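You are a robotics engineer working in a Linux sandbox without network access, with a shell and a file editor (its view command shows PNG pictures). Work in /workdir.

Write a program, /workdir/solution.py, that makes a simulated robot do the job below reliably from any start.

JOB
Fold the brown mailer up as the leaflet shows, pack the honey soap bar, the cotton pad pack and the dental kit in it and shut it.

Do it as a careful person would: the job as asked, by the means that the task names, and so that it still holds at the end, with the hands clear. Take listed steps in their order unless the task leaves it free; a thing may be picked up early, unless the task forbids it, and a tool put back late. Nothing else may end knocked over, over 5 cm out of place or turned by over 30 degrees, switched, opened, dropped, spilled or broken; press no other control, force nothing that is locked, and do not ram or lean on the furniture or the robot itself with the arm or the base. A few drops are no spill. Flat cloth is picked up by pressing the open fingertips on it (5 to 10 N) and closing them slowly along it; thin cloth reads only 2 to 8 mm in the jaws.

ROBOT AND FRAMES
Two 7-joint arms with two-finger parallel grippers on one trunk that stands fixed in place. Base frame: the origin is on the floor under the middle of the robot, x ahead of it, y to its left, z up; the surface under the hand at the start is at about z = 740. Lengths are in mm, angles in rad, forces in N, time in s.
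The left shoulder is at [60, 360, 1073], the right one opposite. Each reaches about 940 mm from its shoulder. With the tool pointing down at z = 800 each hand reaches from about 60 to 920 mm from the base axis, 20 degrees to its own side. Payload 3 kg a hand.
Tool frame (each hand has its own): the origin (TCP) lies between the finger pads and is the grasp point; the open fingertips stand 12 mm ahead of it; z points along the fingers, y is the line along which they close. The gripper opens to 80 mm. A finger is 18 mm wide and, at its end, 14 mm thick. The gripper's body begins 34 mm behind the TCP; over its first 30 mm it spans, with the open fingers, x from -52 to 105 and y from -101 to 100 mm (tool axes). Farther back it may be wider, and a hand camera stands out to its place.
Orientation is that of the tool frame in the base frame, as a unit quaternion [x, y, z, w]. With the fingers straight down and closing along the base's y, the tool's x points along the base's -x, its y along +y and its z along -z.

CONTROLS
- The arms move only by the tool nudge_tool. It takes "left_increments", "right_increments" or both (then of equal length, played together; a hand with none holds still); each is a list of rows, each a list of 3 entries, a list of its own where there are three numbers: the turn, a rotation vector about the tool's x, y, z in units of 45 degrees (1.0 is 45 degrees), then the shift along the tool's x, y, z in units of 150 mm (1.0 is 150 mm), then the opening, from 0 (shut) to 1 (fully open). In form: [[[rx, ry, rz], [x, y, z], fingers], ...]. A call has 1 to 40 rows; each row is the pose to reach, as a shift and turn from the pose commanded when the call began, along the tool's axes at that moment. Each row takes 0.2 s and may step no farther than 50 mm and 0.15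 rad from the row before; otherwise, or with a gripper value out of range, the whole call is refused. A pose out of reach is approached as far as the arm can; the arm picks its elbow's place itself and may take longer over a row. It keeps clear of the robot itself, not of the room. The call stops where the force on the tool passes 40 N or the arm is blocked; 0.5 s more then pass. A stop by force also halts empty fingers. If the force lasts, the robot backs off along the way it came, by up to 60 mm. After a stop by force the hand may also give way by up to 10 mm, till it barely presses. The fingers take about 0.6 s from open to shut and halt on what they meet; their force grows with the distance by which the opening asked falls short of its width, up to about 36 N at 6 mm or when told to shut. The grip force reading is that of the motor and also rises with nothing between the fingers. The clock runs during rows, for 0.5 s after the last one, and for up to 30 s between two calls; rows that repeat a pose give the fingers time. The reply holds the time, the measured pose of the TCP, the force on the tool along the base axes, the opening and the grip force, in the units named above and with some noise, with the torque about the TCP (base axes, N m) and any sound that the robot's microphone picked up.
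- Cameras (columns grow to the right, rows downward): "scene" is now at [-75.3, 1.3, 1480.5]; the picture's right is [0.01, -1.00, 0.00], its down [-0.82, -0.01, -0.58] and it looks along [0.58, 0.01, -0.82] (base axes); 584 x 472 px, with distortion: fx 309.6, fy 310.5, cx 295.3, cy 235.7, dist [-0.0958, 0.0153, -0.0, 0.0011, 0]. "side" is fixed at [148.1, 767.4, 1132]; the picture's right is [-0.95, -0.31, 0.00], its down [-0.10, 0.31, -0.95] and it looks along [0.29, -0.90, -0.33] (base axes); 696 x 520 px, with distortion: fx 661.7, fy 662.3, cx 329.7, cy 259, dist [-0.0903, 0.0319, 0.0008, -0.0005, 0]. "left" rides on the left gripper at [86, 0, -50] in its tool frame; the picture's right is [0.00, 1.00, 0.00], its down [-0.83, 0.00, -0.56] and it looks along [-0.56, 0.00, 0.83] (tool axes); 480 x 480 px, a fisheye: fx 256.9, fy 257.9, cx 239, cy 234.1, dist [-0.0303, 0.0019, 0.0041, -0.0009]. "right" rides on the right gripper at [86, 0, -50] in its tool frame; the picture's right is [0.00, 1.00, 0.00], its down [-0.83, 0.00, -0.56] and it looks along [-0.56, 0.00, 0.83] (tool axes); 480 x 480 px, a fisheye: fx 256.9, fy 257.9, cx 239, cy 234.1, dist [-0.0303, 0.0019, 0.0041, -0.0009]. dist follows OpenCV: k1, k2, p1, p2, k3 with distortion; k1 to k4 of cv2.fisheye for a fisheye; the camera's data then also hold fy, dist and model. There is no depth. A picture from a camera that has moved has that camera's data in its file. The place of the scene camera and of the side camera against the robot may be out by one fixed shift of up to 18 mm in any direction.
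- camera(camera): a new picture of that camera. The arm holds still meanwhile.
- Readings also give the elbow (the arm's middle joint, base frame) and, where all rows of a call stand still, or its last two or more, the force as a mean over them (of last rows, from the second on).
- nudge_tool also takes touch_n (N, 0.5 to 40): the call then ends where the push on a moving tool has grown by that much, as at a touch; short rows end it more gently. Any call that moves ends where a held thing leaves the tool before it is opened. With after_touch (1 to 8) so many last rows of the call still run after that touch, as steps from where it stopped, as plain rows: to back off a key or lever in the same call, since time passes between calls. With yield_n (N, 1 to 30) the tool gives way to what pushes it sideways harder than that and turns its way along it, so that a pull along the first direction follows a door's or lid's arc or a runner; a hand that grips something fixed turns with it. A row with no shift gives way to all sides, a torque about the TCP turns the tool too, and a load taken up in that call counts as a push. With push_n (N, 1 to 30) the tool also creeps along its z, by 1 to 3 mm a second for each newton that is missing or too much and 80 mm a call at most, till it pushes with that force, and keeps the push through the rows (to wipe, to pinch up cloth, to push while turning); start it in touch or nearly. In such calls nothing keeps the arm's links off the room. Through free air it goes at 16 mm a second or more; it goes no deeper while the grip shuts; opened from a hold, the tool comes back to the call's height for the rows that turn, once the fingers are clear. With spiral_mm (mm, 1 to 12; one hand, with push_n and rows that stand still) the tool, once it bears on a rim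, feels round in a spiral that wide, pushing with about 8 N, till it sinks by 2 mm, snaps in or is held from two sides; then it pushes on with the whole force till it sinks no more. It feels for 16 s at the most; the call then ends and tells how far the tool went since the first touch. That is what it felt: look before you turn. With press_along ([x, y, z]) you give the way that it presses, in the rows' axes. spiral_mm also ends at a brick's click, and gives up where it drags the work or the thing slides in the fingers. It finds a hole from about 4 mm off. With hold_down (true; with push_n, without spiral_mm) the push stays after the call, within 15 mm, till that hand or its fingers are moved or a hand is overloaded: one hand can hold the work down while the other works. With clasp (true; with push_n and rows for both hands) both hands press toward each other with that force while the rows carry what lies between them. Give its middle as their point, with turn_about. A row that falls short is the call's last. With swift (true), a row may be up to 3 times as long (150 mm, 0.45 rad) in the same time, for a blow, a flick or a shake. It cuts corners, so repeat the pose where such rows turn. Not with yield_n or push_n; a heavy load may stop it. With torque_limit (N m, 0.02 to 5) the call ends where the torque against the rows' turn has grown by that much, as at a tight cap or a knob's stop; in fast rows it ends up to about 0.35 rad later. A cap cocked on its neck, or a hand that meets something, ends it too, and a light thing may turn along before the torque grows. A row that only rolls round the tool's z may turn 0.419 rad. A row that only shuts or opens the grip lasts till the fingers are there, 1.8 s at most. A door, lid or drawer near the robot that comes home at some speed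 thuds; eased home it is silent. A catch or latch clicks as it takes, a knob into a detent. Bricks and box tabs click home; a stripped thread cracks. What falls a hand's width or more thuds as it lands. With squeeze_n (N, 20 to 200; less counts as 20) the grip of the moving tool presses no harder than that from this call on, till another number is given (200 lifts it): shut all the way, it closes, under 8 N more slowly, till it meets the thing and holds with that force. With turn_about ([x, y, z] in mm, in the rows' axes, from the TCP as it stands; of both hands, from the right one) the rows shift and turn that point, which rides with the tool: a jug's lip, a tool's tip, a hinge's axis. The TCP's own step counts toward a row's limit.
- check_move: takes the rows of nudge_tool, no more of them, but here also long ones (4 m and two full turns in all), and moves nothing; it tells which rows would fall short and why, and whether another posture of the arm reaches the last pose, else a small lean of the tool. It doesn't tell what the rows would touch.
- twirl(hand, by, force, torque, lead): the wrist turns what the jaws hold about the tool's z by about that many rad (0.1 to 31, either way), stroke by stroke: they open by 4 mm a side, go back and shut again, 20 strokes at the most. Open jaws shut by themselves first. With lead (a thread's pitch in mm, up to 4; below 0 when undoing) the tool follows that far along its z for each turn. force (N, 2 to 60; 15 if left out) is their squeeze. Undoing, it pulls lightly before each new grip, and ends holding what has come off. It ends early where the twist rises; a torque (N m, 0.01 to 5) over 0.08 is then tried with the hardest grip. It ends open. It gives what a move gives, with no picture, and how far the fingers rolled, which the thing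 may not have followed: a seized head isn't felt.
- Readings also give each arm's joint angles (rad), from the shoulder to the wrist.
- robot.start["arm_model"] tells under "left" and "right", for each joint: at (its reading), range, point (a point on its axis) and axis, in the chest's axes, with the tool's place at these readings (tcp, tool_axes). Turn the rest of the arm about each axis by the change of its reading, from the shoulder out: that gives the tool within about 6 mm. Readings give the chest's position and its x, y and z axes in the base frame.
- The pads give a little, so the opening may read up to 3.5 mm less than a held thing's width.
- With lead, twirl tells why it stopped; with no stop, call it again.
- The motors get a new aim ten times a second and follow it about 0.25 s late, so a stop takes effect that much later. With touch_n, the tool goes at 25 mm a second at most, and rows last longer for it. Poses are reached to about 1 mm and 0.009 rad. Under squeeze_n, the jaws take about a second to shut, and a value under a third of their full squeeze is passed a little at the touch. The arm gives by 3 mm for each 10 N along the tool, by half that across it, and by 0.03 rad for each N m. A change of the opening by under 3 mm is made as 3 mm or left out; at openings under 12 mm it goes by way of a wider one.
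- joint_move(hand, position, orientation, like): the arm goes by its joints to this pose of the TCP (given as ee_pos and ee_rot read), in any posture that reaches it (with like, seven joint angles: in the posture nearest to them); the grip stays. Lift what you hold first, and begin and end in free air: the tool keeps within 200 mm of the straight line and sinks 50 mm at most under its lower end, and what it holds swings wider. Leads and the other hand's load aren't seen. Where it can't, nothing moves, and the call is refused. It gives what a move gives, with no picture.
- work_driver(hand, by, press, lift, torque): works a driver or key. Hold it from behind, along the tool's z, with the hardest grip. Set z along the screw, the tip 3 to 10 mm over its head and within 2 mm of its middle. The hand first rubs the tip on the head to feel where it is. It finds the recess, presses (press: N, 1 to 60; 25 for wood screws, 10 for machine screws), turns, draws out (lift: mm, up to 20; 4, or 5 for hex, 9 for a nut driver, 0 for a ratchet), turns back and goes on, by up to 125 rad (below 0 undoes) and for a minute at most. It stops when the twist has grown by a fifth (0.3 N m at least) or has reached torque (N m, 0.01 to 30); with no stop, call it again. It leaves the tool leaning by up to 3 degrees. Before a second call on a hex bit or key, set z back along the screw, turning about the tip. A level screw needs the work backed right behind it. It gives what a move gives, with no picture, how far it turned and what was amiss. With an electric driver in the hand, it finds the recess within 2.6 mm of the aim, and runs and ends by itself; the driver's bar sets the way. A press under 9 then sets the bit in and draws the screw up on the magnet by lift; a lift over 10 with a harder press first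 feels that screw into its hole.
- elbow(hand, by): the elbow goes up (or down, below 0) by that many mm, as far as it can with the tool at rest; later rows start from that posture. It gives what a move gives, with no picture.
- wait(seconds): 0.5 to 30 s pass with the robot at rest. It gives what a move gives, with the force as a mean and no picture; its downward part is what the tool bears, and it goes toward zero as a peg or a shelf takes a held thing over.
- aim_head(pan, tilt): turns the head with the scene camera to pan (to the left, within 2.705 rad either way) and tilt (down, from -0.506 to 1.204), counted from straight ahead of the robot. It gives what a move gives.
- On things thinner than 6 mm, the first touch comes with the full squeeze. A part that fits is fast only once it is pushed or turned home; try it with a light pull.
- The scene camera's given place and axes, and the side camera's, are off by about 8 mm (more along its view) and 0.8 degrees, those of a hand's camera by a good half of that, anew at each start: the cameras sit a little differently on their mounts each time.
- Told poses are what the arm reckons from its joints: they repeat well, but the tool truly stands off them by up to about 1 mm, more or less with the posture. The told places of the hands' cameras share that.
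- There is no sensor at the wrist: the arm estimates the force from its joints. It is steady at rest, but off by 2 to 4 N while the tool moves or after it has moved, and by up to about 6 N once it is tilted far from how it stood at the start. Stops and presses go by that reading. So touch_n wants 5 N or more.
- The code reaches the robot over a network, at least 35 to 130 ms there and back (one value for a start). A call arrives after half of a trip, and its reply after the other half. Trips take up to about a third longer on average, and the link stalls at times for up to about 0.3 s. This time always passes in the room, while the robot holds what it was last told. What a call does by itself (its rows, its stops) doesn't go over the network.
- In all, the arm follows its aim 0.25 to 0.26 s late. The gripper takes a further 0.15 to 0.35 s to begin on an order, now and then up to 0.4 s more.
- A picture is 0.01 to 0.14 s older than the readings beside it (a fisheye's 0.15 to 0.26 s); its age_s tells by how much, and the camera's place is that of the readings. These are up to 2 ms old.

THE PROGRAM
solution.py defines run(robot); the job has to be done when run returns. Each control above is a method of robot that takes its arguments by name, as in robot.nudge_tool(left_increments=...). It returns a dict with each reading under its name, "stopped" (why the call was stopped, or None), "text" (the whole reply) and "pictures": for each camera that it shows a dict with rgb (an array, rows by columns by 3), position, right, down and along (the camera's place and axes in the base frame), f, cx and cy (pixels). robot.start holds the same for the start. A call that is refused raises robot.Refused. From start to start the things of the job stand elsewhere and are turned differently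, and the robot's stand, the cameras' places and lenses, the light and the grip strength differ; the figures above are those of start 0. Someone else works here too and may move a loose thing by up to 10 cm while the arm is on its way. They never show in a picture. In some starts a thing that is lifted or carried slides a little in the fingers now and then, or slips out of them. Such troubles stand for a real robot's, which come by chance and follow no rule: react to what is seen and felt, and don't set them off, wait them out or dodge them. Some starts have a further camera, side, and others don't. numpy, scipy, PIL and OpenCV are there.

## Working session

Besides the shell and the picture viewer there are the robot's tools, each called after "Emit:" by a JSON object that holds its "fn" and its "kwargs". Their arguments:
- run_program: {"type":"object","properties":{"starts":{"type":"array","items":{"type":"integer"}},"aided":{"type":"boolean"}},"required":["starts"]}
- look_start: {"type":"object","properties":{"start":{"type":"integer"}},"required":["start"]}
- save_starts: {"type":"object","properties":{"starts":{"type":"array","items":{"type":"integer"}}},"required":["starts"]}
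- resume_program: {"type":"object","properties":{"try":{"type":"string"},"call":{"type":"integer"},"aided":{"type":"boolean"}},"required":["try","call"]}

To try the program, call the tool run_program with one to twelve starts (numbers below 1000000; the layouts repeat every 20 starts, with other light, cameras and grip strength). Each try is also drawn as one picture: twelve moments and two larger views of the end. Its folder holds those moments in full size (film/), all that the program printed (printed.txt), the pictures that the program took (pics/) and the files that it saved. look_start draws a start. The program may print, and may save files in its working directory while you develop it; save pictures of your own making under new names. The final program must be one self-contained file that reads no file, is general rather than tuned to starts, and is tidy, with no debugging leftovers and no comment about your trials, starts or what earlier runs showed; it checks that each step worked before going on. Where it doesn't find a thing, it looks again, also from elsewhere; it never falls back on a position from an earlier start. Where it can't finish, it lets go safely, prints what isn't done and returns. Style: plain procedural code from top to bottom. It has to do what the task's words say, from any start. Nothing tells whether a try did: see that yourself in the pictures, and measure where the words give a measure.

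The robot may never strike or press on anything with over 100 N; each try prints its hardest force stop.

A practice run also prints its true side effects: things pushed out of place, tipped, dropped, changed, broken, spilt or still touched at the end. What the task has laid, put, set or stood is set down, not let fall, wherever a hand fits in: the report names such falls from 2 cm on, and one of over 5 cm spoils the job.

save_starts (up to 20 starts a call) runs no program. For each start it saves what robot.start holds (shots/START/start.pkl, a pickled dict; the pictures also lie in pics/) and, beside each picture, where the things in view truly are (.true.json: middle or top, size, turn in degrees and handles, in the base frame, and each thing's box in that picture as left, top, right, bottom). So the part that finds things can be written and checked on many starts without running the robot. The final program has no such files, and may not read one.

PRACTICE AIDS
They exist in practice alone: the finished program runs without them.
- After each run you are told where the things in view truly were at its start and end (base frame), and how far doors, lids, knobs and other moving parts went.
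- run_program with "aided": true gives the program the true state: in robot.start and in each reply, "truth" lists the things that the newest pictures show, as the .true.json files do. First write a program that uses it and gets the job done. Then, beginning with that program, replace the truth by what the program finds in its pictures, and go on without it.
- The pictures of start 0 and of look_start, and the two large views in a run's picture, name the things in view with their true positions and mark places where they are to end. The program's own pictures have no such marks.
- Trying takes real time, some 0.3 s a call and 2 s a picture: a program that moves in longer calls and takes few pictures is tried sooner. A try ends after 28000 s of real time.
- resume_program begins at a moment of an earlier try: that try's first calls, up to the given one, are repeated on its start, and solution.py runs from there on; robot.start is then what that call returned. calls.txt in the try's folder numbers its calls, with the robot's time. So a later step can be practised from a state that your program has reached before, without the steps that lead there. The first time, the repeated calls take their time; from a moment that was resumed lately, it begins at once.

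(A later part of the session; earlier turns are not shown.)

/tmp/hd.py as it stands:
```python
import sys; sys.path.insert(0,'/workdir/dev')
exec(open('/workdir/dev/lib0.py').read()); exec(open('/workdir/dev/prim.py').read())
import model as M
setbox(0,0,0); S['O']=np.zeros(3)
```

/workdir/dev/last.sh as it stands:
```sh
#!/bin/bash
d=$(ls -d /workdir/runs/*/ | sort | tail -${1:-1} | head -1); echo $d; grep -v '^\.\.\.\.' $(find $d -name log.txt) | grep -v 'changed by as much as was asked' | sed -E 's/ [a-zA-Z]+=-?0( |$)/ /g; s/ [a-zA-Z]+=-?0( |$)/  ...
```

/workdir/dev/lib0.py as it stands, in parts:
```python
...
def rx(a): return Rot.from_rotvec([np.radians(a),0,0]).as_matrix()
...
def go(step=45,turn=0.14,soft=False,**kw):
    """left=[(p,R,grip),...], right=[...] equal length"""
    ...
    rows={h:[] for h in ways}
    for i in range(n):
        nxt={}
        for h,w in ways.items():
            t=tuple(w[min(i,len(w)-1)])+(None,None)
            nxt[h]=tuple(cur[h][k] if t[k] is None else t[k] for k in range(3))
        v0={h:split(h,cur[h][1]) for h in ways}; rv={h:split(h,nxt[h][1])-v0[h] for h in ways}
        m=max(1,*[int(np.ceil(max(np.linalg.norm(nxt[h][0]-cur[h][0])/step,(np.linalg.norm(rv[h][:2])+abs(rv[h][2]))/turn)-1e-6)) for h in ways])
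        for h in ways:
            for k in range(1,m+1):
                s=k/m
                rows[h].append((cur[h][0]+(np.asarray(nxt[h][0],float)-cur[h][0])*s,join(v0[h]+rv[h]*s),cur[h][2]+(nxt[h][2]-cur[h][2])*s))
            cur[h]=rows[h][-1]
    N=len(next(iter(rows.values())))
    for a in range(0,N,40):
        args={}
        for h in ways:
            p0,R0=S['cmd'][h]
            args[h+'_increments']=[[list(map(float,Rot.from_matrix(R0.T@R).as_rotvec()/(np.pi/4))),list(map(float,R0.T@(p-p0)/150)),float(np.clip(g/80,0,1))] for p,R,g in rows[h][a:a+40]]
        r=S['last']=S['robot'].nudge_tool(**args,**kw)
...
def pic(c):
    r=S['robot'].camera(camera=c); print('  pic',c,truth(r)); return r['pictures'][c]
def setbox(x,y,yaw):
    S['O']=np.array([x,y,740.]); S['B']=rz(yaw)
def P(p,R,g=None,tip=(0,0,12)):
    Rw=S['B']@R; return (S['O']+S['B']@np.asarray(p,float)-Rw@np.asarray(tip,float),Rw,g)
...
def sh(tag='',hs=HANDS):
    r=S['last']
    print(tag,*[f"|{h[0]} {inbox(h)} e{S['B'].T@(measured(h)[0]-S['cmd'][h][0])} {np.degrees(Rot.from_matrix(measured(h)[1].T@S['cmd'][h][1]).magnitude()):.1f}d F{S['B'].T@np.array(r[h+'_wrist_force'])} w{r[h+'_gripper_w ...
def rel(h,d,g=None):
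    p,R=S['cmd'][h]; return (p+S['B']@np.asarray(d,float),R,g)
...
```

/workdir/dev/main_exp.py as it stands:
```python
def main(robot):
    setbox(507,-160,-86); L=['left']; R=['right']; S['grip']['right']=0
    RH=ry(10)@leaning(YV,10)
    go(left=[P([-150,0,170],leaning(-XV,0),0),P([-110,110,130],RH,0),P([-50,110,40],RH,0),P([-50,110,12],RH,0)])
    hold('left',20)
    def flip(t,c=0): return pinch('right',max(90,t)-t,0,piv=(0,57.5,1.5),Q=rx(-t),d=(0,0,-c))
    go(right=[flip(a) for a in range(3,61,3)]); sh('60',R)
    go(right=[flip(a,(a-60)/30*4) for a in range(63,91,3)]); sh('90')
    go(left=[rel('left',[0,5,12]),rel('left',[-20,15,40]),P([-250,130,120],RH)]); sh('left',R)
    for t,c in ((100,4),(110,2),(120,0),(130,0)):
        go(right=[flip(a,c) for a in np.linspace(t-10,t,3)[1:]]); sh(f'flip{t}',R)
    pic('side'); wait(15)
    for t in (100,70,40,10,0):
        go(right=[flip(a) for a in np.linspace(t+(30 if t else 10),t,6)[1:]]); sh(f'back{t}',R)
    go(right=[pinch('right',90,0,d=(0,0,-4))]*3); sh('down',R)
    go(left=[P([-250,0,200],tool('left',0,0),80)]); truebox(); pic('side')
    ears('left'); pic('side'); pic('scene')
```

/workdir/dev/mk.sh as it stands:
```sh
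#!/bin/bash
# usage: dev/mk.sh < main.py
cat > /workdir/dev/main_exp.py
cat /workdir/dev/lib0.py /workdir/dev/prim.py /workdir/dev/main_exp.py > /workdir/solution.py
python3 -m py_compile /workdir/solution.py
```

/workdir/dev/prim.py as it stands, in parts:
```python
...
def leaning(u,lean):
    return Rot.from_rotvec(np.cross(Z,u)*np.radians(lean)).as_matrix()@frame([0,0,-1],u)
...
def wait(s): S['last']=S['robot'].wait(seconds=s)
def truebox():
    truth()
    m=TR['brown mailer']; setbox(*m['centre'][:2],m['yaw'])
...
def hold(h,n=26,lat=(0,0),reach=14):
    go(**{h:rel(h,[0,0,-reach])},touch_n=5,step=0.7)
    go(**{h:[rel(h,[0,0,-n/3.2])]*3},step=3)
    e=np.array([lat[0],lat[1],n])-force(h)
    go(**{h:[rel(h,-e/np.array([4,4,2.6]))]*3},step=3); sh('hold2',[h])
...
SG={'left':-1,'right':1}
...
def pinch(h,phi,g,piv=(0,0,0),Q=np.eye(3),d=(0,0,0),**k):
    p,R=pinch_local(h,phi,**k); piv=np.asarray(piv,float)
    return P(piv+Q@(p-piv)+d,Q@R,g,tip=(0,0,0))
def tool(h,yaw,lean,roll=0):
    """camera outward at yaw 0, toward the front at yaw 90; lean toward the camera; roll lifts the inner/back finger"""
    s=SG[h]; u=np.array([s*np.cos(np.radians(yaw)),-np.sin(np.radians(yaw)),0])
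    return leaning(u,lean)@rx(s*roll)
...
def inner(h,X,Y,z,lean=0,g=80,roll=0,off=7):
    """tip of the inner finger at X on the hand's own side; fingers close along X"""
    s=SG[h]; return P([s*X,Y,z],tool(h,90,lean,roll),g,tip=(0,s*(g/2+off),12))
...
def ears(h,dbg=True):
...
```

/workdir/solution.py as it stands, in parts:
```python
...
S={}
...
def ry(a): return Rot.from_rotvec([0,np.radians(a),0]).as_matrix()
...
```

```bash
cd /workdir; dev/last.sh | cut -c1-220
```

```text
/workdir/runs/034_start18/
hold2 |l [-49.1 110.4 5.4] e[0. 0.1 8.3] 0.3d F[-2.6 -4. 16.5] w0 F=89 rt=-0 M[507, -161, 742] y-86 t0
60 |r [68.1 -1.8 136.6] e[2.2 -1.6 0.8] 0.7d F[2.6 -6.8 1. ] w3 F=35 B=53 L=4 lw=0 M[535, -160, 794] y-86 t57
90 |l [-48.9 111.5 5.5] e[0.2 1.2 8.4] 0.5d F[-0.7 -1.1 15.4] w0 |r [67.7 57.4 150.6] e[1.8 -0.1 3.4] 0.3d F[3.8 -3.4 5.5] w3 F=3 B=88 L=1 lw=0 M[564, -158, 799] y-86 t88
left |r [66.7 57.6 147.2] e[0.8 0.2 0. ] 0.3d F[1.1 -1.7 0.5] w3 F=21 ro=1 M[584, -155, 800] y-86 t69
flip100 |r [66.2 83.7 145.5] e[0.3 0.1 0.5] 0.1d F[-0.3 -2.2 1.7] w3 F=32 ro=1 M[605, -153, 799] y-86 t69
flip110 |r [67. 109.6 145.8] e[1.1 1. 5.6] 0.4d F[1.8 -4.3 11.2] w3 F=34 lo=1 M[615, -153, 798] y-86 t78
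flip120 |r [66.4 133.2 140.3] e[0.5 0.9 9.1] 0.9d F[-1.7 -4.5 19.6] w6 F=49 lfe=-14 lo=2 lt=3 li=2 ro=-5 M[620, -153, 799] y-84 t83
flip130 |r [65.8 155.6 127.5] e[-0.2 2. 11.3] 1.0d F[-0.7 -0.4 22.4] w12 F=67 B=88 lfe=-4 lo=2 lt=4 li=4 ro=-9 M[626, -153, 799] y-82 t88
 pic side F=67 B=88 lfe=-4 lo=2 lt=4 li=4 ro=-9 M[626, -153, 799] y-82 t88
back100 |r [66.6 84.1 149.6] e[0.8 0.6 0.6] 0.1d F[1.1 0.5 0.2] w3 F=36 lfe=-3 lt=1 li=1 ro=-1 M[610, -153, 806] y-86 t64
back70 |r [66.6 18.4 144.6] e[0.7 0.2 0.3] 0.4d F[1.9 1.1 -0.1] w3 F=35 lfe=-3 lt=1 li=1 ro=-1 M[558, -157, 804] y-86 t55
back40 |r [66.5 -30.5 111. ] e[0.5 0.1 0.9] 0.3d F[1.4 1.3 0.3] w3 F=49 B=42 lbe=1 lt=1 li=1 ro=-1 M[521, -160, 781] y-86 t41
back10 |r [66.7 -55.7 57.3] e[0.8 0.1 1.1] 0.2d F[0.3 1.2 1.1] w3 F=78 B=42 lbe=1 li=1 ro=-1 lw=1 M[508, -160, 753] y-86 t11
back0 |r [66.5 -57.1 37.3] e[0.6 0.4 1.1] 0.1d F[1.5 0.5 1.9] w3 F=88 B=42 lbe=1 li=1 ro=-1 lw=1 M[508, -159, 743] y-86 t1
down |r [66.4 -57. 33.7] e[0.5 0.5 1.5] 0.2d F[1.3 -0.5 5.1] w3 F=90 B=42 lbe=1 li=1 lw=1 M[508, -159, 741] y-86 t0
 pic side F=90 B=42 lfe=-3 lo=1 li=1 M[508, -159, 741] y-86 t0
fe(134, -45) |l [-181.4 -46.6 32.5] e[-0.4 -1.6 0.5] 0.2d F[0.2 -0.7 -1.6] w80 F=90 lfe=24 lbe=1 lt=1 li=1 M[513, -162, 742] y-89 t0
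fe(125, -30) |l [-171.9 -30.7 32.3] e[0. -0.7 0.3] 0.4d F[0.2 0.1 1.3] w80 F=90 lfe=58 lbe=1 lt=1 li=1 M[513, -162, 741] y-89 t0
fe(105, -28) |l [-152.9 -28.5 32.3] e[-1. -0.4 0.3] 0.6d F[-2.3 1.2 2.7] w79 F=90 lfe=108 lbe=1 lt=1 li=1 M[511, -162, 741] y-88 t0
fe(75, -30) |l [-122.4 -30.5 32.1] e[-0.4 -0.4 0.1] 0.4d F[-0.4 3.4 -0.3] w80 F=90 lfe=154 lbe=1 lt=1 li=1 M[508, -160, 742] y-86 t0
fe(62, -33) |l [-108.8 -34. 31.7] e[0.2 -1. -0.3] 0.4d F[0.9 3.1 -0.6] w80 F=90 lfe=163 lbe=1 lt=1 li=1 M[508, -160, 742] y-86 t0
rest |l [-217.2 -1. 109.3] e[-0.2 -1. -0.7] 0.4d F[1.2 2.5 -1.9] w80 F=90 B=42 lfe=97 lt=1 li=1 M[508, -159, 741] y-86 t0
behind |l [-139.6 48.5 38.5] e[-1.6 0.4 0.5] 0.4d F[-2.1 2.9 -0.7] w80 F=90 lfe=97 lbe=1 lt=1 li=1 lw=1 M[508, -161, 742] y-87 t0
be(138, 60, 38) |l [-140.7 25.8 43.4] e[-2.7 5.5 5.4] 1.8d F[-4. 7.3 9.6] w80 F=91 lfe=97 lbe=5 lt=1 li=1 lw=1 M[503, -160, 742] y-84 t0
SHORT left [7.3 4.8 9.2] 0.049047306095024355 [-0.206, 0.805, 0.789, 2.299, -0.019, -0.099, -1.155]
Traceback (most recent call last):
 File "solution.py", line 93, in run
 try: main(robot)
 ~~~~^^^^^^^
 File "solution.py", line 204, in main
 ears('left'); pic('side'); pic('scene')
 ~~~~^^^^^^^^
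 File "solution.py", line 178, in ears
 go(**{h:rear(h,*k,psi=0)},step=8)
 ~~^^^^^^^^^^^^^^^^^^^^^^^^^^^^^^^
 File "solution.py", line 65, in go
 if short and not soft and 'push_n' not in kw: raise Stop('short')
 ^^^^^^^^^^^^^^^^^^^
<run_path>.Stop: short

end |l [-138.3 13.2 47.2] e[0. 0. 0.] 0.0d F[-9.1 9.1 17.4] w80 |r [69.5 -59.5 33.3] e[2.6 -0.8 1.1] 0.7d F[6.5 -3.8 3.3] w3 F=91 lfe=97 lbe=10 lt=1 li=1 lw=1 M[503, -160, 742] y-84 t0
```

```bash
cd /workdir; cp /tmp/hd.py dev/hd.py; dev/mk.sh <<'E'
def main(robot):
    setbox(507,-160,-86); L=['left']; R=['right']; F=-YV
    go(right=[P([0,40,100],leaning(YV,28)),P([60,110,60],leaning(YV,28),0)])
    go(left=[pinch('left',70,50,r=110),pinch('left',70,50)])
    go(left=[pinch('left',70,0)]*4)
    go(left=[pinch('left',a,0) for a in (80,90)]); sh('90',L)
    go(right=[P([40,110,12],leaning(YV,27),0)])
    hold('right',20)
    def flip(t,c=0): return pinch('left',max(90,t-25)-t,0,piv=(0,57.5,1.5),Q=rx(-t),d=(0,0,-c))
    go(left=[flip(a) for a in range(3,61,3)]); sh('60',L)
    go(left=[flip(a,min(2,(a-60)/15)) for a in range(63,109,3)]); sh('108')
    go(right=[rel('right',[0,5,12]),rel('right',[20,25,30]),P([290,150,80],leaning(YV,20))]); sh('left',L)
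    for t,c in ((120,0),(130,0)):
        go(left=[flip(a,c) for a in np.linspace(t-10,t,3)[1:]]); sh(f'flip{t}',L)
    pic('side'); wait(15); t0=130
    for t in (110,100,85,70,40,0):
        go(left=[flip(a,-2 if 70<a<110 else 0) for a in np.linspace(t0,t,6)[1:]]); sh(f'back{t}',L); t0=t
    go(left=[pinch('left',90,0,d=(0,0,-6))]*3); sh('down',L)
    go(right=[P([290,0,200],tool('right',0,0),80)]); truebox(); pic('side')
    ears('right'); pic('side'); pic('scene')
E
```

```text
(no output)
```

Emit:
{"fn": "resume_program", "kwargs": {"try": "033_start18", "call": 14, "aided": true}}

```text
start 18: the program ran to its end; ended at 47 s after 5 calls; force stops 1, the hardest at 40 N; side effects: welcome box front is still touched; welcome box back is still touched; picture: runs/035_start18/film.png
truly, at the start (base frame, mm): brown mailer middle [505.0, -161.0, 741.0], turned -86.0 degrees; honey soap bar middle [500.0, 195.0, 753.0], turned -99.0 degrees; brown mailer inside top [509.0, -160.0, 743.0], turned -86.0 degrees; cotton pad pack middle [578.0, 167.0, 752.0], turned -106.0 degrees; dental kit middle [648.0, 143.0, 752.0], turned -112.0 degrees; brown mailer right back ear middle [603.0, -274.0, 741.0], turned to 0.0 degrees (shut 90.0, open 0.0); brown mailer right outer wall middle [515.0, -291.0, 741.0], turned to -0.0 degrees (shut 90.0, open 0.0); brown mailer right wall top middle [518.0, -327.0, 741.0], turned to 0.0 degrees (shut 90.0, open 0.0); brown mailer back wall middle [595.0, -154.0, 741.0], turned to -0.0 degrees (shut 90.0, open 0.0); brown mailer right inner wall middle [520.0, -362.0, 741.0], turned to 0.0 degrees (shut 90.0, open 0.0); brown mailer right lid wing middle [692.0, -258.0, 741.0], turned to 0.0 degrees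 (shut 90.0, open 0.0); brown mailer right front ear middle [426.0, -288.0, 741.0], turned to -0.0 degrees (shut 90.0, open 0.0); welcome goods tray middle [571.0, 170.0, 744.0], turned -109.0 degrees; brown mailer lid middle [683.0, -147.0, 741.0], turned to -0.0 degrees (shut 90.0, open 0.0); brown mailer front wall middle [415.0, -168.0, 741.0], turned to 0.0 degrees (shut 90.0, open 0.0); brown mailer left back ear middle [584.0, -34.0, 741.0], turned to 0.0 degrees (shut 90.0, open 0.0)
truly, at the end (base frame, mm): brown mailer middle [507.0, -160.0, 742.0], turned -86.0 degrees; honey soap bar middle [500.0, 195.0, 753.0], turned -99.0 degrees; brown mailer inside top [511.0, -160.0, 743.0], turned -86.0 degrees; cotton pad pack middle [578.0, 167.0, 752.0], turned -106.0 degrees; dental kit middle [648.0, 143.0, 752.0], turned -112.0 degrees; brown mailer back wall middle [597.0, -153.0, 741.0], turned to -0.0 degrees (shut 90.0, open 0.0); brown mailer left front ear middle [441.0, -44.0, 773.0], turned to -0.0 degrees (shut 90.0, open 0.0); brown mailer front wall middle [450.0, -164.0, 774.0], turned to 89.9 degrees (shut 90.0, open 0.0); brown mailer lid middle [685.0, -147.0, 742.0], turned to 0.3 degrees (shut 90.0, open 0.0); brown mailer right back ear middle [604.0, -274.0, 742.0], turned to 0.1 degrees (shut 90.0, open 0.0); brown mailer left outer wall middle [498.0, -29.0, 742.0], turned to 0.5 degrees (shut 90.0, open 0.0); brown mailer right lid wing middle [693.0, -258.0, 742.0], turned to 0.1 degrees (shut 90.0, open 0.0); brown mailer left wall top middle [495.0, 7.0, 742.0], turned to 0.0 degrees (shut 90.0, open 0.0); brown mailer right outer wall middle [516.0, -290.0, 742.0], turned to 0.3 degrees (shut 90.0, open 0.0); brown mailer left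 inner wall middle [493.0, 42.0, 742.0], turned to -0.0 degrees (shut 90.0, open 0.0); brown mailer tuck flap middle [770.0, -141.0, 742.0], turned to -0.0 degrees (shut 90.0, open 0.0)
truly, parts that move: brown mailer right back ear turns from 90 (shut) to 0 (open) degrees: 0 at the start, 0 to 0.1 on the way, 0.1 at the end; brown mailer right outer wall turns from 90 (shut) to 0 (open) degrees: -0 at the start, -0 to 0.6 on the way, 0.3 at the end; brown mailer right wall top turns from 90 (shut) to 0 (open) degrees: 0 at the start, 0 to 0 on the way, -0 at the end; brown mailer back wall turns from 90 (shut) to 0 (open) degrees: -0 at the start, -0 to 0.2 on the way, -0 at the end; brown mailer right inner wall turns from 90 (shut) to 0 (open) degrees: 0 at the start, 0 to 0 on the way, -0 at the end; brown mailer right lid wing turns from 90 (shut) to 0 (open) degrees: 0 at the start, 0 to 0.1 on the way, 0.1 at the end; brown mailer right front ear turns from 90 (shut) to 0 (open) degrees: -0 at the start, -0 to -0 on the way, -0 at the end; brown mailer lid turns from 90 (shut) to 0 (open) degrees: -0 at the start, -0 to 0.3 on the way, 0.3 at the end
```

```bash
cd /workdir; dev/last.sh | cut -c1-220
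```

```text
/workdir/runs/035_start18/
90 |l [-66.3 -57.4 36.3] e[-0.3 0.1 0.1] 0.5d F[0.8 -0.4 0.4] w3 F=90 lbe=1 lo=1 M[507, -160, 742] y-86 t0
NOTE stopped in row 2 (right hand): the force on the tool passed its limit at 40 N (the readings are from after the stop); the commanded pose is now the measured one
Traceback (most recent call last):
 File "solution.py", line 93, in run
 try: main(robot)
 ~~~~^^^^^^^
 File "solution.py", line 194, in main
 go(right=[P([40,110,12],leaning(YV,27),0)])
 ~~^^^^^^^^^^^^^^^^^^^^^^^^^^^^^^^^^^^^^^^^^
 File "solution.py", line 63, in go
 if not soft and not ('touch_n' in kw and 'as much as' in r['text']): raise Stop(r['stopped'])
 ^^^^^^^^^^^^^^^^^^^^^^^^
<run_path>.Stop: stopped in row 2 (right hand): the force on the tool passed its limit at 40 N (the readings are from after the stop); the commanded pose is now the measured one

end |l [-66.4 -57.5 36.1] e[-0.4 -0. -0.1] 0.6d F[1.6 -0.3 -1.5] w3 |r [43.2 106.1 7.1] e[0. 0. 0.] 0.0d F[1. 1.5 -0.7] w1 F=90 li=-0 M[507, -160, 742] y-86 t0
```

```bash
cd /workdir && python3 - <<'E'
s=open('dev/lib0.py').read()
s=s.replace('''            for k in range(1,m+1):
                s=k/m
''','''            for s in fr:
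''')
s=s.replace('''        for h in ways:
            for s in fr:''','''        fr=[k/m for k in range(1,m+1)]
        big=max(max(np.linalg.norm(nxt[h][0]-cur[h][0]),200*np.linalg.norm(rv[h])) for h in ways)/m
        if i==n-1 and big>12: fr=fr[:-1]+[1-q/m for q in (0.45,0.17,0.04,0)]
        for h in ways:
            for s in fr:''')
open('dev/lib0.py','w').write(s)
E
cp dev/main_exp.py /tmp/m.py; sed -i 's/P(\[40,110,12\]/P([40,110,15]/' /tmp/m.py; dev/mk.sh < /tmp/m.py
```

```text
(no output)
```

Emit:
{"fn": "resume_program", "kwargs": {"try": "033_start18", "call": 14, "aided": true}}

```text
start 18: the program ran to its end; ended at 60 s after 10 calls; force stops 0; side effects: welcome box front is still touched; welcome box back is still touched; picture: runs/036_start18/film.png
truly, at the start (base frame, mm): brown mailer middle [505.0, -161.0, 741.0], turned -86.0 degrees; honey soap bar middle [500.0, 195.0, 753.0], turned -99.0 degrees; brown mailer inside top [509.0, -160.0, 743.0], turned -86.0 degrees; cotton pad pack middle [578.0, 167.0, 752.0], turned -106.0 degrees; dental kit middle [648.0, 143.0, 752.0], turned -112.0 degrees; brown mailer right back ear middle [603.0, -274.0, 741.0], turned to 0.0 degrees (shut 90.0, open 0.0); brown mailer right outer wall middle [515.0, -291.0, 741.0], turned to -0.0 degrees (shut 90.0, open 0.0); brown mailer right wall top middle [518.0, -327.0, 741.0], turned to 0.0 degrees (shut 90.0, open 0.0); brown mailer back wall middle [595.0, -154.0, 741.0], turned to -0.0 degrees (shut 90.0, open 0.0); brown mailer right inner wall middle [520.0, -362.0, 741.0], turned to 0.0 degrees (shut 90.0, open 0.0); brown mailer right lid wing middle [692.0, -258.0, 741.0], turned to 0.0 degrees (shut 90.0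, open 0.0); brown mailer right front ear middle [426.0, -288.0, 741.0], turned to -0.0 degrees (shut 90.0, open 0.0); welcome goods tray middle [571.0, 170.0, 744.0], turned -109.0 degrees; brown mailer lid middle [683.0, -147.0, 741.0], turned to -0.0 degrees (shut 90.0, open 0.0); brown mailer front wall middle [415.0, -168.0, 741.0], turned to 0.0 degrees (shut 90.0, open 0.0); brown mailer left back ear middle [584.0, -34.0, 741.0], turned to 0.0 degrees (shut 90.0, open 0.0)
truly, at the end (base frame, mm): brown mailer middle [560.0, -157.0, 799.0], turned -86.0 degrees; honey soap bar middle [500.0, 195.0, 753.0], turned -99.0 degrees; brown mailer inside top [561.0, -157.0, 795.0], turned -86.0 degrees; cotton pad pack middle [578.0, 167.0, 752.0], turned -106.0 degrees; dental kit middle [648.0, 143.0, 752.0], turned -112.0 degrees; brown mailer back wall middle [598.0, -154.0, 741.0], turned to 83.9 degrees (shut 90.0, open 0.0); brown mailer left front ear middle [547.0, -37.0, 887.0], turned to -0.0 degrees (shut 90.0, open 0.0); brown mailer front wall middle [554.0, -157.0, 888.0], turned to 7.6 degrees (shut 90.0, open 0.0); brown mailer lid middle [686.0, -149.0, 742.0], turned to 0.8 degrees (shut 90.0, open 0.0); brown mailer right back ear middle [604.0, -275.0, 742.0], turned to 0.1 degrees (shut 90.0, open 0.0); brown mailer right lid wing middle [694.0, -260.0, 742.0], turned to 0.4 degrees (shut 90.0, open 0.0); brown mailer right outer wall middle [568.0, -288.0, 799.0], turned to 0.4 degrees (shut 90.0, open 0.0); brown mailer left outer wall middle [552.0, -26.0, 799.0], turned to 0.7 degrees (shut 90.0, open 0.0); brown mailer left wall top middle [550.0, 10.0, 799.0], turned to -0.0 degrees (shut 90.0, open 0.0); brown mailer right wall top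 middle [570.0, -323.0, 799.0], turned to -0.0 degrees (shut 90.0, open 0.0); brown mailer tuck flap middle [771.0, -144.0, 743.0], turned to -0.0 degrees (shut 90.0, open 0.0)
truly, parts that move: brown mailer right back ear turns from 90 (shut) to 0 (open) degrees: 0 at the start, 0 to 0.1 on the way, 0.1 at the end; brown mailer right outer wall turns from 90 (shut) to 0 (open) degrees: -0 at the start, -0 to 0.5 on the way, 0.4 at the end; brown mailer right wall top turns from 90 (shut) to 0 (open) degrees: 0 at the start, 0 to 0 on the way, -0 at the end; brown mailer back wall turns from 90 (shut) to 0 (open) degrees: -0 at the start, -0 to 83.9 on the way, 83.9 at the end; brown mailer right inner wall turns from 90 (shut) to 0 (open) degrees: 0 at the start, 0 to 0 on the way, -0 at the end; brown mailer right lid wing turns from 90 (shut) to 0 (open) degrees: 0 at the start, 0 to 0.4 on the way, 0.4 at the end; brown mailer right front ear turns from 90 (shut) to 0 (open) degrees: -0 at the start, -0 to -0 on the way, -0 at the end; brown mailer lid turns from 90 (shut) to 0 (open) degrees: -0 at the start, -0 to 3.5 on the way, 0.8 at the end
```

```bash
cd /workdir; dev/last.sh | cut -c1-220
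```

```text
/workdir/runs/036_start18/
90 |l [-65.7 -57.2 36.2] e[0.2 0.3 0. ] 0.3d F[2.2 0.9 -0.4] w3 F=90 lbe=1 lo=1 M[508, -161, 743] y-86 t1
hold2 |r [41. 106.2 6.8] e[-0.9 1.9 7.3] 0.2d F[2. -5.4 19.4] w0 F=89 lo=1 M[507, -160, 742] y-86 t0
60 |l [-66.2 -2. 135.8] e[-0.1 -1.9 0. ] 0.9d F[-4.4 -3. -2.3] w3 F=35 B=53 L=4 lo=1 M[534, -158, 793] y-86 t57
SHORT left [-44.5 -3. 6.6] 0.015052257352079438 [-0.164, 0.745, 0.925, 1.925, -0.572, 0.572, -0.489]
NOTE left hand out of reach, approached as far as the arm can: row 10 (row 10: the arm would meet the other arm; short by 8.0 mm and 0.0 rad)
Traceback (most recent call last):
 File "solution.py", line 95, in run
 try: main(robot)
 ~~~~^^^^^^^
 File "solution.py", line 200, in main
 go(left=[flip(a,min(2,(a-60)/15)) for a in range(63,109,3)]); sh('108')
 ~~^^^^^^^^^^^^^^^^^^^^^^^^^^^^^^^^^^^^^^^^^^^^^^^^^^^^^^^^^^
 File "solution.py", line 67, in go
 if short and not soft and 'push_n' not in kw: raise Stop('short')
 ^^^^^^^^^^^^^^^^^^^
<run_path>.Stop: short

end |l [-66.1 48.3 150.2] e[0. 0. 0.] 0.0d F[-3.4 -2.7 -0.4] w3 |r [41.6 107.6 6.7] e[-0.4 3.2 7.3] 0.4d F[2.3 -1.7 17.3] w0 F=8 B=84 L=1 lo=1 M[560, -157, 799] y-86 t84
```

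```bash
cd /workdir && cp dev/main_exp.py /tmp/m.py; sed -i 's/go(right=\[P(\[40,110,15\],leaning(YV,27),0)\])/RH=ry(14)@leaning(YV,26); go(right=[P([65,108,40],RH,0),P([65,108,16],RH,0)])/' /tmp/m.py; dev/mk.sh < /tmp/m.py; grep -n RH dev/main_exp.py
```

```text
7:    RH=ry(14)@leaning(YV,26); go(right=[P([65,108,40],RH,0),P([65,108,16],RH,0)])
```

Emit:
{"fn": "resume_program", "kwargs": {"try": "033_start18", "call": 14, "aided": true}}

```text
start 18: the program ran to its end; ended at 160 s after 49 calls; force stops 0; side effects: welcome box front is still touched; picture: runs/037_start18/film.png
truly, at the start (base frame, mm): brown mailer middle [505.0, -161.0, 741.0], turned -86.0 degrees; honey soap bar middle [500.0, 195.0, 753.0], turned -99.0 degrees; brown mailer inside top [509.0, -160.0, 743.0], turned -86.0 degrees; cotton pad pack middle [578.0, 167.0, 752.0], turned -106.0 degrees; dental kit middle [648.0, 143.0, 752.0], turned -112.0 degrees; brown mailer right back ear middle [603.0, -274.0, 741.0], turned to 0.0 degrees (shut 90.0, open 0.0); brown mailer right outer wall middle [515.0, -291.0, 741.0], turned to -0.0 degrees (shut 90.0, open 0.0); brown mailer right wall top middle [518.0, -327.0, 741.0], turned to 0.0 degrees (shut 90.0, open 0.0); brown mailer back wall middle [595.0, -154.0, 741.0], turned to -0.0 degrees (shut 90.0, open 0.0); brown mailer right inner wall middle [520.0, -362.0, 741.0], turned to 0.0 degrees (shut 90.0, open 0.0); brown mailer right lid wing middle [692.0, -258.0, 741.0], turned to 0.0 degrees (shut 90.0, open 0.0); brown mailer right front ear middle [426.0, -288.0, 741.0], turned to -0.0 degrees (shut 90.0, open 0.0); welcome goods tray middle [571.0, 170.0, 744.0], turned -109.0 degrees;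 brown mailer lid middle [683.0, -147.0, 741.0], turned to -0.0 degrees (shut 90.0, open 0.0); brown mailer front wall middle [415.0, -168.0, 741.0], turned to 0.0 degrees (shut 90.0, open 0.0); brown mailer left back ear middle [584.0, -34.0, 741.0], turned to 0.0 degrees (shut 90.0, open 0.0)
truly, at the end (base frame, mm): brown mailer middle [509.0, -159.0, 741.0], turned -85.0 degrees; honey soap bar middle [500.0, 195.0, 753.0], turned -99.0 degrees; brown mailer inside top [513.0, -159.0, 743.0], turned -85.0 degrees; cotton pad pack middle [578.0, 167.0, 752.0], turned -106.0 degrees; dental kit middle [648.0, 143.0, 752.0], turned -112.0 degrees; brown mailer left front ear middle [441.0, -44.0, 773.0], turned to -0.0 degrees (shut 90.0, open 0.0); brown mailer front wall middle [452.0, -164.0, 774.0], turned to 89.2 degrees (shut 90.0, open 0.0); brown mailer left outer wall middle [498.0, -29.0, 742.0], turned to 0.1 degrees (shut 90.0, open 0.0); brown mailer right inner wall middle [527.0, -360.0, 742.0], turned to -0.0 degrees (shut 90.0, open 0.0); brown mailer left wall top middle [495.0, 7.0, 742.0], turned to -0.0 degrees (shut 90.0, open 0.0); brown mailer right wall top middle [524.0, -325.0, 742.0], turned to -0.0 degrees (shut 90.0, open 0.0); brown mailer left back ear middle [570.0, -33.0, 769.0], turned to 0.6 degrees (shut 90.0, open 0.0); brown mailer right outer wall middle [521.0, -290.0, 742.0], turned to 0.0 degrees (shut 90.0, open 0.0); brown mailer back wall middle [581.0, -153.0, 771.0], turned to 63.3 degrees (shut 90.0, open 0.0); brown mailer left inner wall middle [491.0, 42.0, 742.0], turned to -0.0 degrees (shut 90.0, open 0.0); brown mailer right back ear middle [566.0, -251.0, 781.0], turned to 87.0 degrees (shut 90.0, open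 0.0)
truly, parts that move: brown mailer right back ear turns from 90 (shut) to 0 (open) degrees: 0 at the start, 0 to 147.3 on the way, 87 at the end; brown mailer right outer wall turns from 90 (shut) to 0 (open) degrees: -0 at the start, -0 to 0.8 on the way, 0 at the end; brown mailer right wall top turns from 90 (shut) to 0 (open) degrees: 0 at the start, 0 to 0 on the way, -0 at the end; brown mailer back wall turns from 90 (shut) to 0 (open) degrees: -0 at the start, -0 to 126.2 on the way, 63.3 at the end; brown mailer right inner wall turns from 90 (shut) to 0 (open) degrees: 0 at the start, 0 to 0 on the way, -0 at the end; brown mailer right lid wing turns from 90 (shut) to 0 (open) degrees: 0 at the start, 0 to 0.6 on the way, 0.6 at the end; brown mailer right front ear turns from 90 (shut) to 0 (open) degrees: -0 at the start, -0 to 166.2 on the way, 98.9 at the end; brown mailer lid turns from 90 (shut) to 0 (open) degrees: -0 at the start, -0 to 3.1 on the way, 0.4 at the end
```

```bash
cd /workdir; dev/last.sh | cut -c1-220
```

```text
/workdir/runs/037_start18/
90 |l [-65.9 -57.9 36.2] e[0.1 -0.4 0. ] 0.3d F[1.6 0.7 -1.3] w3 F=90 lbe=1 lo=1 M[507, -161, 743] y-86 t1
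hold2 |r [66.2 104.8 7.1] e[-0.4 1.6 6.3] 0.3d F[0.1 -2.3 17. ] w0 F=89 lo=1 M[507, -161, 742] y-86 t0
60 |l [-66.3 -1.5 136.7] e[-0.2 -1.4 0.9] 1.1d F[-3. -2.4 -1.8] w3 F=35 B=54 L=3 lo=1 rw=1 M[534, -158, 794] y-87 t57
108 |l [-66.4 93. 146.8] e[-0.4 -0. 3.2] 0.6d F[-2.5 -0.3 1.2] w3 |r [66.2 105.4 7.2] e[-0.3 2.1 6.4] 0.4d F[0.3 -0.4 16.3] w0 F=-15 B=106 L=1 lo=1 ro=1 rw=1 M[582, -155, 797] y-87 t106
left |l [-65.1 93.1 146.8] e[0.9 0.1 3.2] 0.5d F[0.1 0.9 0.6] w3 F=-15 B=106 lbe=1 M[583, -156, 797] y-86 t106
flip120 |l [-64.4 118.4 138.9] e[1.6 0.4 3.3] 0.6d F[-0.1 1.2 2. ] w3 F=-21 B=116 lbe=1 M[596, -156, 793] y-86 t117
flip130 |l [-64.9 141. 127.4] e[1.1 0.5 4.4] 0.7d F[1.9 0.8 1.7] w3 F=-21 B=126 lbe=1 M[605, -155, 788] y-86 t127
 pic side F=-21 B=126 lbe=1 M[605, -155, 788] y-86 t127
back110 |l [-64.7 97.1 146.1] e[1.2 0.3 1.8] 0.4d F[1.7 2.7 3.4] w3 F=-17 B=107 lbe=1 M[587, -156, 797] y-86 t107
back100 |l [-64.4 77. 151.4] e[1.6 -0.5 -0.1] 0.6d F[1.7 0.5 -1.5] w3 F=3 B=87 lbe=1 M[586, -157, 800] y-86 t87
back85 |l [-64.9 47. 153.1] e[1.1 -0.5 0.3] 0.5d F[1. 1.2 -1.8] w3 F=9 B=80 lbe=1 M[562, -158, 802] y-86 t81
back70 |l [-64.4 17. 147. ] e[1.5 -1.1 2.7] 0.5d F[3. 2.5 3. ] w3 F=15 B=74 lbe=1 rw=1 M[539, -160, 797] y-86 t75
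back40 |l [-65.2 -31.1 111. ] e[0.8 -0.5 0.9] 0.5d F[1. 1.4 0.4] w3 F=49 B=61 lbe=1 rw=1 M[520, -161, 779] y-86 t40
back0 |l [-66. -57.8 36.5] e[-0. -0.4 0.3] 0.6d F[2.4 2. 0.1] w3 F=89 B=61 lbe=1 rw=1 M[507, -161, 742] y-86 t0
down |l [-65.8 -57.6 35.8] e[0.1 -0.2 5.6] 0.6d F[-0.9 -0.8 13. ] w3 F=89 B=61 lbe=1 rw=1 M[507, -161, 741] y-86 t0
 pic side F=90 B=61 lbe=1 lw=1 M[507, -161, 741] y-86 t0
fe(134, -45) |r [180.9 -45.6 30.8] e[-0. -0.6 -1.2] 0.3d F[1. -2.9 1.1] w78 F=90 B=61 rfe=36 lbe=1 M[510, -159, 741] y-85 t0
fe(125, -30) |r [171.4 -30.9 31.1] e[-0.5 -0.9 -0.9] 0.4d F[0.8 -1.6 0.4] w80 F=89 B=61 rfe=65 lbe=1 M[510, -159, 741] y-85 t0
fe(105, -28) |r [151.8 -28.8 31. ] e[-0.1 -0.9 -1. ] 0.5d F[4.4 -1.3 2.1] w79 F=89 B=61 rfe=117 lbe=1 M[509, -160, 741] y-85 t0
fe(75, -30) |r [122.1 -30.7 30.5] e[0.1 -0.8 -1.5] 0.4d F[3.2 -1. 0.7] w80 F=89 B=61 rfe=158 lbe=1 M[509, -160, 741] y-85 t0
fe(62, -33) |r [109.2 -33.7 31.1] e[0.2 -0.8 -0.9] 0.4d F[1.8 0.3 -0.8] w80 F=89 B=61 rfe=166 lbe=1 M[509, -160, 741] y-85 t0
rest |r [216.6 -1.3 108.9] e[-0.4 -1.4 -1.1] 0.4d F[-1.3 -1.4 -2. ] w80 F=89 B=61 lbe=1 M[509, -160, 741] y-85 t0
behind |r [138. 47.4 36.5] e[-0. -0.6 -1.4] 0.2d F[2. 0.2 -1.3] w80 F=89 rfe=99 lbe=1 rbe=1 rw=1 M[509, -160, 741] y-85 t0
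be(138, 60, 38) |r [138.6 19.5 36.6] e[0.5 -0.6 -1.3] 0.4d F[0.3 1.8 0.5] w80 F=89 rfe=99 lbe=1 rbe=11 rw=1 M[508, -160, 741] y-86 t0
be(134, 45, 38) |r [134.3 4.9 37. ] e[0.3 -0.1 -0.9] 0.4d F[0.9 4.1 0.3] w80 F=89 rfe=99 lbe=1 rbe=30 rw=1 M[508, -161, 741] y-86 t0
be(126, 34, 40) |r [125.8 -6.1 38.8] e[-0.2 -0.2 -1.1] 0.2d F[2.3 2.4 -1.6] w80 F=89 rfe=99 lbe=1 rbe=52 rw=1 M[508, -161, 742] y-86 t0
be(120, 30, 42) |r [120.4 -10.2 40.4] e[0.4 -0.2 -1.6] 0.2d F[2.8 1.9 0. ] w80 F=89 rfe=99 lbe=1 rbe=63 rw=1 M[508, -161, 742] y-86 t0
rest |r [200.3 19. 88.6] e[0.2 -1. -1.4] 0.1d F[0.3 -0.1 -0.2] w80 F=89 rfe=99 lbe=1 rbe=35 rw=1 M[508, -161, 741] y-86 t0
be(135, 48, 34, 15) |r [184. 47.5 36.9] e[2.1 -0.5 2.9] 0.9d F[7.9 -3.8 8.2] w78 F=89 rfe=99 lbe=1 rbe=50 rw=1 M[510, -159, 741] y-84 t0
be(120, 38, 34, 15) |r [166.7 36.9 33.2] e[-0.2 -1. -0.8] 0.5d F[1.5 -0.8 1.8] w80 F=89 rfe=99 lbe=1 rbe=78 rw=1 M[510, -158, 741] y-84 t0
be(100, 34, 34, 15) |r [147. 32.8 32.6] e[0. -1.2 -1.4] 0.3d F[0.8 -1.1 1.6] w80 F=89 rfe=99 lbe=1 rbe=100 rw=1 M[510, -158, 741] y-84 t0
be(75, 38, 34, 15) |r [121.8 37.7 33. ] e[-0.2 -0.3 -1. ] 0.2d F[2.7 -1. 0. ] w80 F=89 B=69 rfe=99 rbe=133 rw=1 M[510, -158, 741] y-84 t0
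be(62, 42, 34, 15) |r [108.4 41.1 33.3] e[-0.6 -0.9 -0.7] 0.2d F[1.7 -0.9 1.5] w80 F=89 B=66 rfe=99 rbe=147 rw=1 M[510, -158, 741] y-84 t0
rest |r [216.8 8.9 108.7] e[-0.2 -1.1 -1.3] 0.4d F[0.2 -0.7 0.1] w80 F=89 B=63 lbe=1 rbe=87 M[509, -159, 741] y-85 t0
 pic side F=89 B=63 lbe=1 rbe=87 M[509, -159, 741] y-85 t0
 pic scene F=89 B=63 lbe=1 rbe=87 M[509, -159, 741] y-85 t0
```

```bash
cd /workdir
cat >> dev/prim.py <<'E'
def crease(k,top=60):
    """k pinches the front wall; the far side flap is creased on the table"""
    s=-SG[k]
    def at(a): return pinch(k,90,0,piv=(s*98.3,0,1.5),Q=ry(s*a),d=(0,0,-2*min(1,a/20)))
    for a0 in range(0,top,20):
        go(**{k:[at(a) for a in np.linspace(a0,a0+20,7)[1:]]}); sh(f'roll{a0+20}',[k])
    wait(3)
    go(**{k:[at(a) for a in np.linspace(top,0,13)[1:]]})
    go(**{k:[pinch(k,90,0,d=(0,0,-6))]*3}); sh('down',[k])
def rollwall(h,a0=30,Y=0):
    H=[h]; g=44
    def back(X,z): return inner(h,X,Y,z,g=g,off=13)
    def arc(a,dx=0): return back(98.3+134*np.cos(np.radians(a))+4+dx,1.5+134*np.sin(np.radians(a))-20)
    go(**{h:[back(250,150),arc(a0,25),arc(a0,5)]})
    for a in (50,70,88):
        go(**{h:[arc(b) for b in np.linspace(a-20,a,4)[1:]]},step=10); sh(f'up{a}',H)
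    for X,z in ((82,108),(66,98),(54,84),(50,70),(50,55),(50,40),(50,26)):
        go(**{h:back(X,z)},step=6); sh(f'{X},{z}',H)
    s=SG[h]
    go(**{h:[P([s*x,Y,26],tool(h,90,0),g) for x,g in ((88,36),(90,28),(92,22),(94,16),(95,12),(95,12))]}); sh('close',H)
    go(**{h:[P([s*95,Y,26],tool(h,90,0),0)]*4}); sh('shut',H); print(S['last']['text'][-300:])
    go(**{h:[P([s*95,Y,26],tool(h,90,0),40)]*4}); sh('open',H)
    go(**{h:[P([s*95,Y,100],tool(h,90,0),40),P([s*250,Y,150],tool(h,90,0),40)]}); sh('out',H)
E
dev/mk.sh <<'E'
def main(robot):
    setbox(508,-160,-86); L=['left']; R=['right']; S['grip']['left']=0
    go(left=[pinch('left',90,0)]*2)
    go(right=P([400,-20,200],tool('right',90,0),44))
    crease('left'); pic('scene')
    truebox(); rollwall('right',25); pic('scene'); pic('right')
E
```

```text
(no output)
```

Emit:
{"fn": "resume_program", "kwargs": {"try": "037_start18", "call": 63, "aided": true}}

```text
start 18: the program ran to its end; ended at 169 s after 5 calls; force stops 0; side effects: welcome box front is still touched; picture: runs/038_start18/film.png
truly, at the start (base frame, mm): brown mailer middle [505.0, -161.0, 741.0], turned -86.0 degrees; honey soap bar middle [500.0, 195.0, 753.0], turned -99.0 degrees; brown mailer inside top [509.0, -160.0, 743.0], turned -86.0 degrees; cotton pad pack middle [578.0, 167.0, 752.0], turned -106.0 degrees; dental kit middle [648.0, 143.0, 752.0], turned -112.0 degrees; brown mailer right back ear middle [603.0, -274.0, 741.0], turned to 0.0 degrees (shut 90.0, open 0.0); brown mailer right outer wall middle [515.0, -291.0, 741.0], turned to -0.0 degrees (shut 90.0, open 0.0); brown mailer right wall top middle [518.0, -327.0, 741.0], turned to 0.0 degrees (shut 90.0, open 0.0); brown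 mailer back wall middle [595.0, -154.0, 741.0], turned to -0.0 degrees (shut 90.0, open 0.0); brown mailer right inner wall middle [520.0, -362.0, 741.0], turned to 0.0 degrees (shut 90.0, open 0.0); brown mailer right lid wing middle [692.0, -258.0, 741.0], turned to 0.0 degrees (shut 90.0, open 0.0); brown mailer right front ear middle [426.0, -288.0, 741.0], turned to -0.0 degrees (shut 90.0, open 0.0); welcome goods tray middle [571.0, 170.0, 744.0], turned -109.0 degrees; brown mailer lid middle [683.0, -147.0, 741.0], turned to -0.0 degrees (shut 90.0, open 0.0); brown mailer front wall middle [415.0, -168.0, 741.0], turned to 0.0 degrees (shut 90.0, open 0.0); brown mailer left back ear middle [584.0, -34.0, 741.0], turned to 0.0 degrees (shut 90.0, open 0.0)
truly, at the end (base frame, mm): brown mailer middle [513.0, -214.0, 815.0], turned -85.0 degrees; honey soap bar middle [500.0, 195.0, 753.0], turned -99.0 degrees; brown mailer inside top [517.0, -215.0, 816.0], turned -85.0 degrees; cotton pad pack middle [578.0, 167.0, 752.0], turned -106.0 degrees; dental kit middle [648.0, 143.0, 752.0], turned -112.0 degrees; brown mailer left front ear middle [449.0, -162.0, 925.0], turned to -0.0 degrees (shut 90.0, open 0.0); brown mailer front wall middle [457.0, -244.0, 837.0], turned to 86.9 degrees (shut 90.0, open 0.0); brown mailer left outer wall middle [505.0, -126.0, 911.0], turned to 0.1 degrees (shut 90.0, open 0.0); brown mailer left wall top middle [503.0, -102.0, 937.0], turned to -0.0 degrees (shut 90.0, open 0.0); brown mailer left back ear middle [579.0, -146.0, 921.0], turned to 0.6 degrees (shut 90.0, open 0.0); brown mailer left inner wall middle [501.0, -78.0, 963.0], turned to -0.0 degrees (shut 90.0, open 0.0); brown mailer back wall middle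 [587.0, -228.0, 833.0], turned to 63.5 degrees (shut 90.0, open 0.0); brown mailer right front ear middle [487.0, -303.0, 770.0], turned to 98.1 degrees (shut 90.0, open 0.0); brown mailer left lid wing middle [626.0, -207.0, 968.0], turned to 0.6 degrees (shut 90.0, open 0.0); brown mailer lid middle [633.0, -282.0, 886.0], turned to 0.2 degrees (shut 90.0, open 0.0); brown mailer right back ear middle [570.0, -303.0, 770.0], turned to 86.3 degrees (shut 90.0, open 0.0)
truly, parts that move: brown mailer right back ear turns from 90 (shut) to 0 (open) degrees: 0 at the start, 0 to 147.3 on the way, 86.3 at the end; brown mailer right outer wall turns from 90 (shut) to 0 (open) degrees: -0 at the start, -0 to 47.3 on the way, 47.3 at the end; brown mailer right wall top turns from 90 (shut) to 0 (open) degrees: 0 at the start, 0 to 0 on the way, -0 at the end; brown mailer back wall turns from 90 (shut) to 0 (open) degrees: -0 at the start, -0 to 126.2 on the way, 63.5 at the end; brown mailer right inner wall turns from 90 (shut) to 0 (open) degrees: 0 at the start, 0 to 0 on the way, -0 at the end; brown mailer right lid wing turns from 90 (shut) to 0 (open) degrees: 0 at the start, 0 to 0.6 on the way, 0.6 at the end; brown mailer right front ear turns from 90 (shut) to 0 (open) degrees: -0 at the start, -0 to 166.2 on the way, 98.1 at the end; brown mailer lid turns from 90 (shut) to 0 (open) degrees: -0 at the start, -0 to 3.1 on the way, 0.2 at the end
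```

```bash
cd /workdir; tail -2 runs/037_start18/calls.txt; dev/last.sh | cut -c1-220
```

```text
62 160.2 s camera
63 160.3 s camera
/workdir/runs/038_start18/
roll20 |l [-43.5 -58.5 83.2] e[0.5 -1. -5.1] 0.5d F[2.4 1.8 -1.4] w3 F=88 B=63 rfe=99 lbe=1 rbe=87 ro=15 M[508, -172, 771] y-86 t16
roll40 |l [-4.4 -58.6 126.5] e[0.7 -1.1 -5.1] 0.5d F[0.1 2.6 0.1] w3 F=86 B=64 rfe=98 lbe=1 rbe=86 ro=33 M[509, -192, 798] y-86 t33
SHORT left [-1.6 12.7 -9.6] 0.09199848324518978 [0.894, 1.222, 0.475, 0.59, -0.667, 1.955, -0.374]
NOTE left hand out of reach, approached as far as the arm can: row 5 (row 5: the arm is stretched; short by 5.0 mm and 0.035 rad)
Traceback (most recent call last):
 File "solution.py", line 95, in run
 try: main(robot)
 ~~~~^^^^^^^
 File "solution.py", line 217, in main
 crease('left'); pic('scene')
 ~~~~~~^^^^^^^^
 File "solution.py", line 195, in crease
 go(**{k:[at(a) for a in np.linspace(a0,a0+20,7)[1:]]}); sh(f'roll{a0+20}',[k])
 ~~^^^^^^^^^^^^^^^^^^^^^^^^^^^^^^^^^^^^^^^^^^^^^^^^^^^^
 File "solution.py", line 67, in go
 if short and not soft and 'push_n' not in kw: raise Stop('short')
 ^^^^^^^^^^^^^^^^^^^
<run_path>.Stop: short

end |l [34.4 -58.2 148.8] e[0. 0. 0.] 0.0d F[-0.3 -0.1 0.9] w3 |r [400.6 -19.9 200.5] e[0.6 0.2 0.5] 0.4d F[-0.2 0.4 0. ] w44 F=87 B=64 rfe=98 lbe=1 rbe=86 ro=47 M[513, -214, 815] y-85 t47
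```

```bash
cd /workdir
python3 - <<'E'
s=open('/workdir/dev/prim.py').read()
s=s.replace("Q=ry(s*a),d=(0,0,-2*min(1,a/20)))","Q=ry(s*a),d=(-s*slide*a/top,0,-2*min(1,a/20)))").replace("def crease(k,top=60):","def crease(k,top=54,slide=100):")
s=s.replace("""    for a0 in range(0,top,20):
        go(**{k:[at(a) for a in np.linspace(a0,a0+20,7)[1:]]}); sh(f'roll{a0+20}',[k])""","""    go(**{k:[at(a) for a in np.linspace(0,top,19)[1:]]}); sh('roll',[k])""")
open('/workdir/dev/prim.py','w').write(s)
E
dev/mk.sh <<'E'
def main(robot):
    setbox(507,-160,-86); L=['left']; R=['right']; S['grip']['left']=0
    S['cmd']['left']=pinch('left',90,0,d=(0,0,-6))[:2]
    go(left=[pinch('left',90,0)]*2)
    go(right=P([400,-20,200],tool('right',90,0),44))
    crease('left'); pic('scene')
    truebox(); rollwall('right',25); pic('scene'); pic('right')
E
```

```text
(no output)
```

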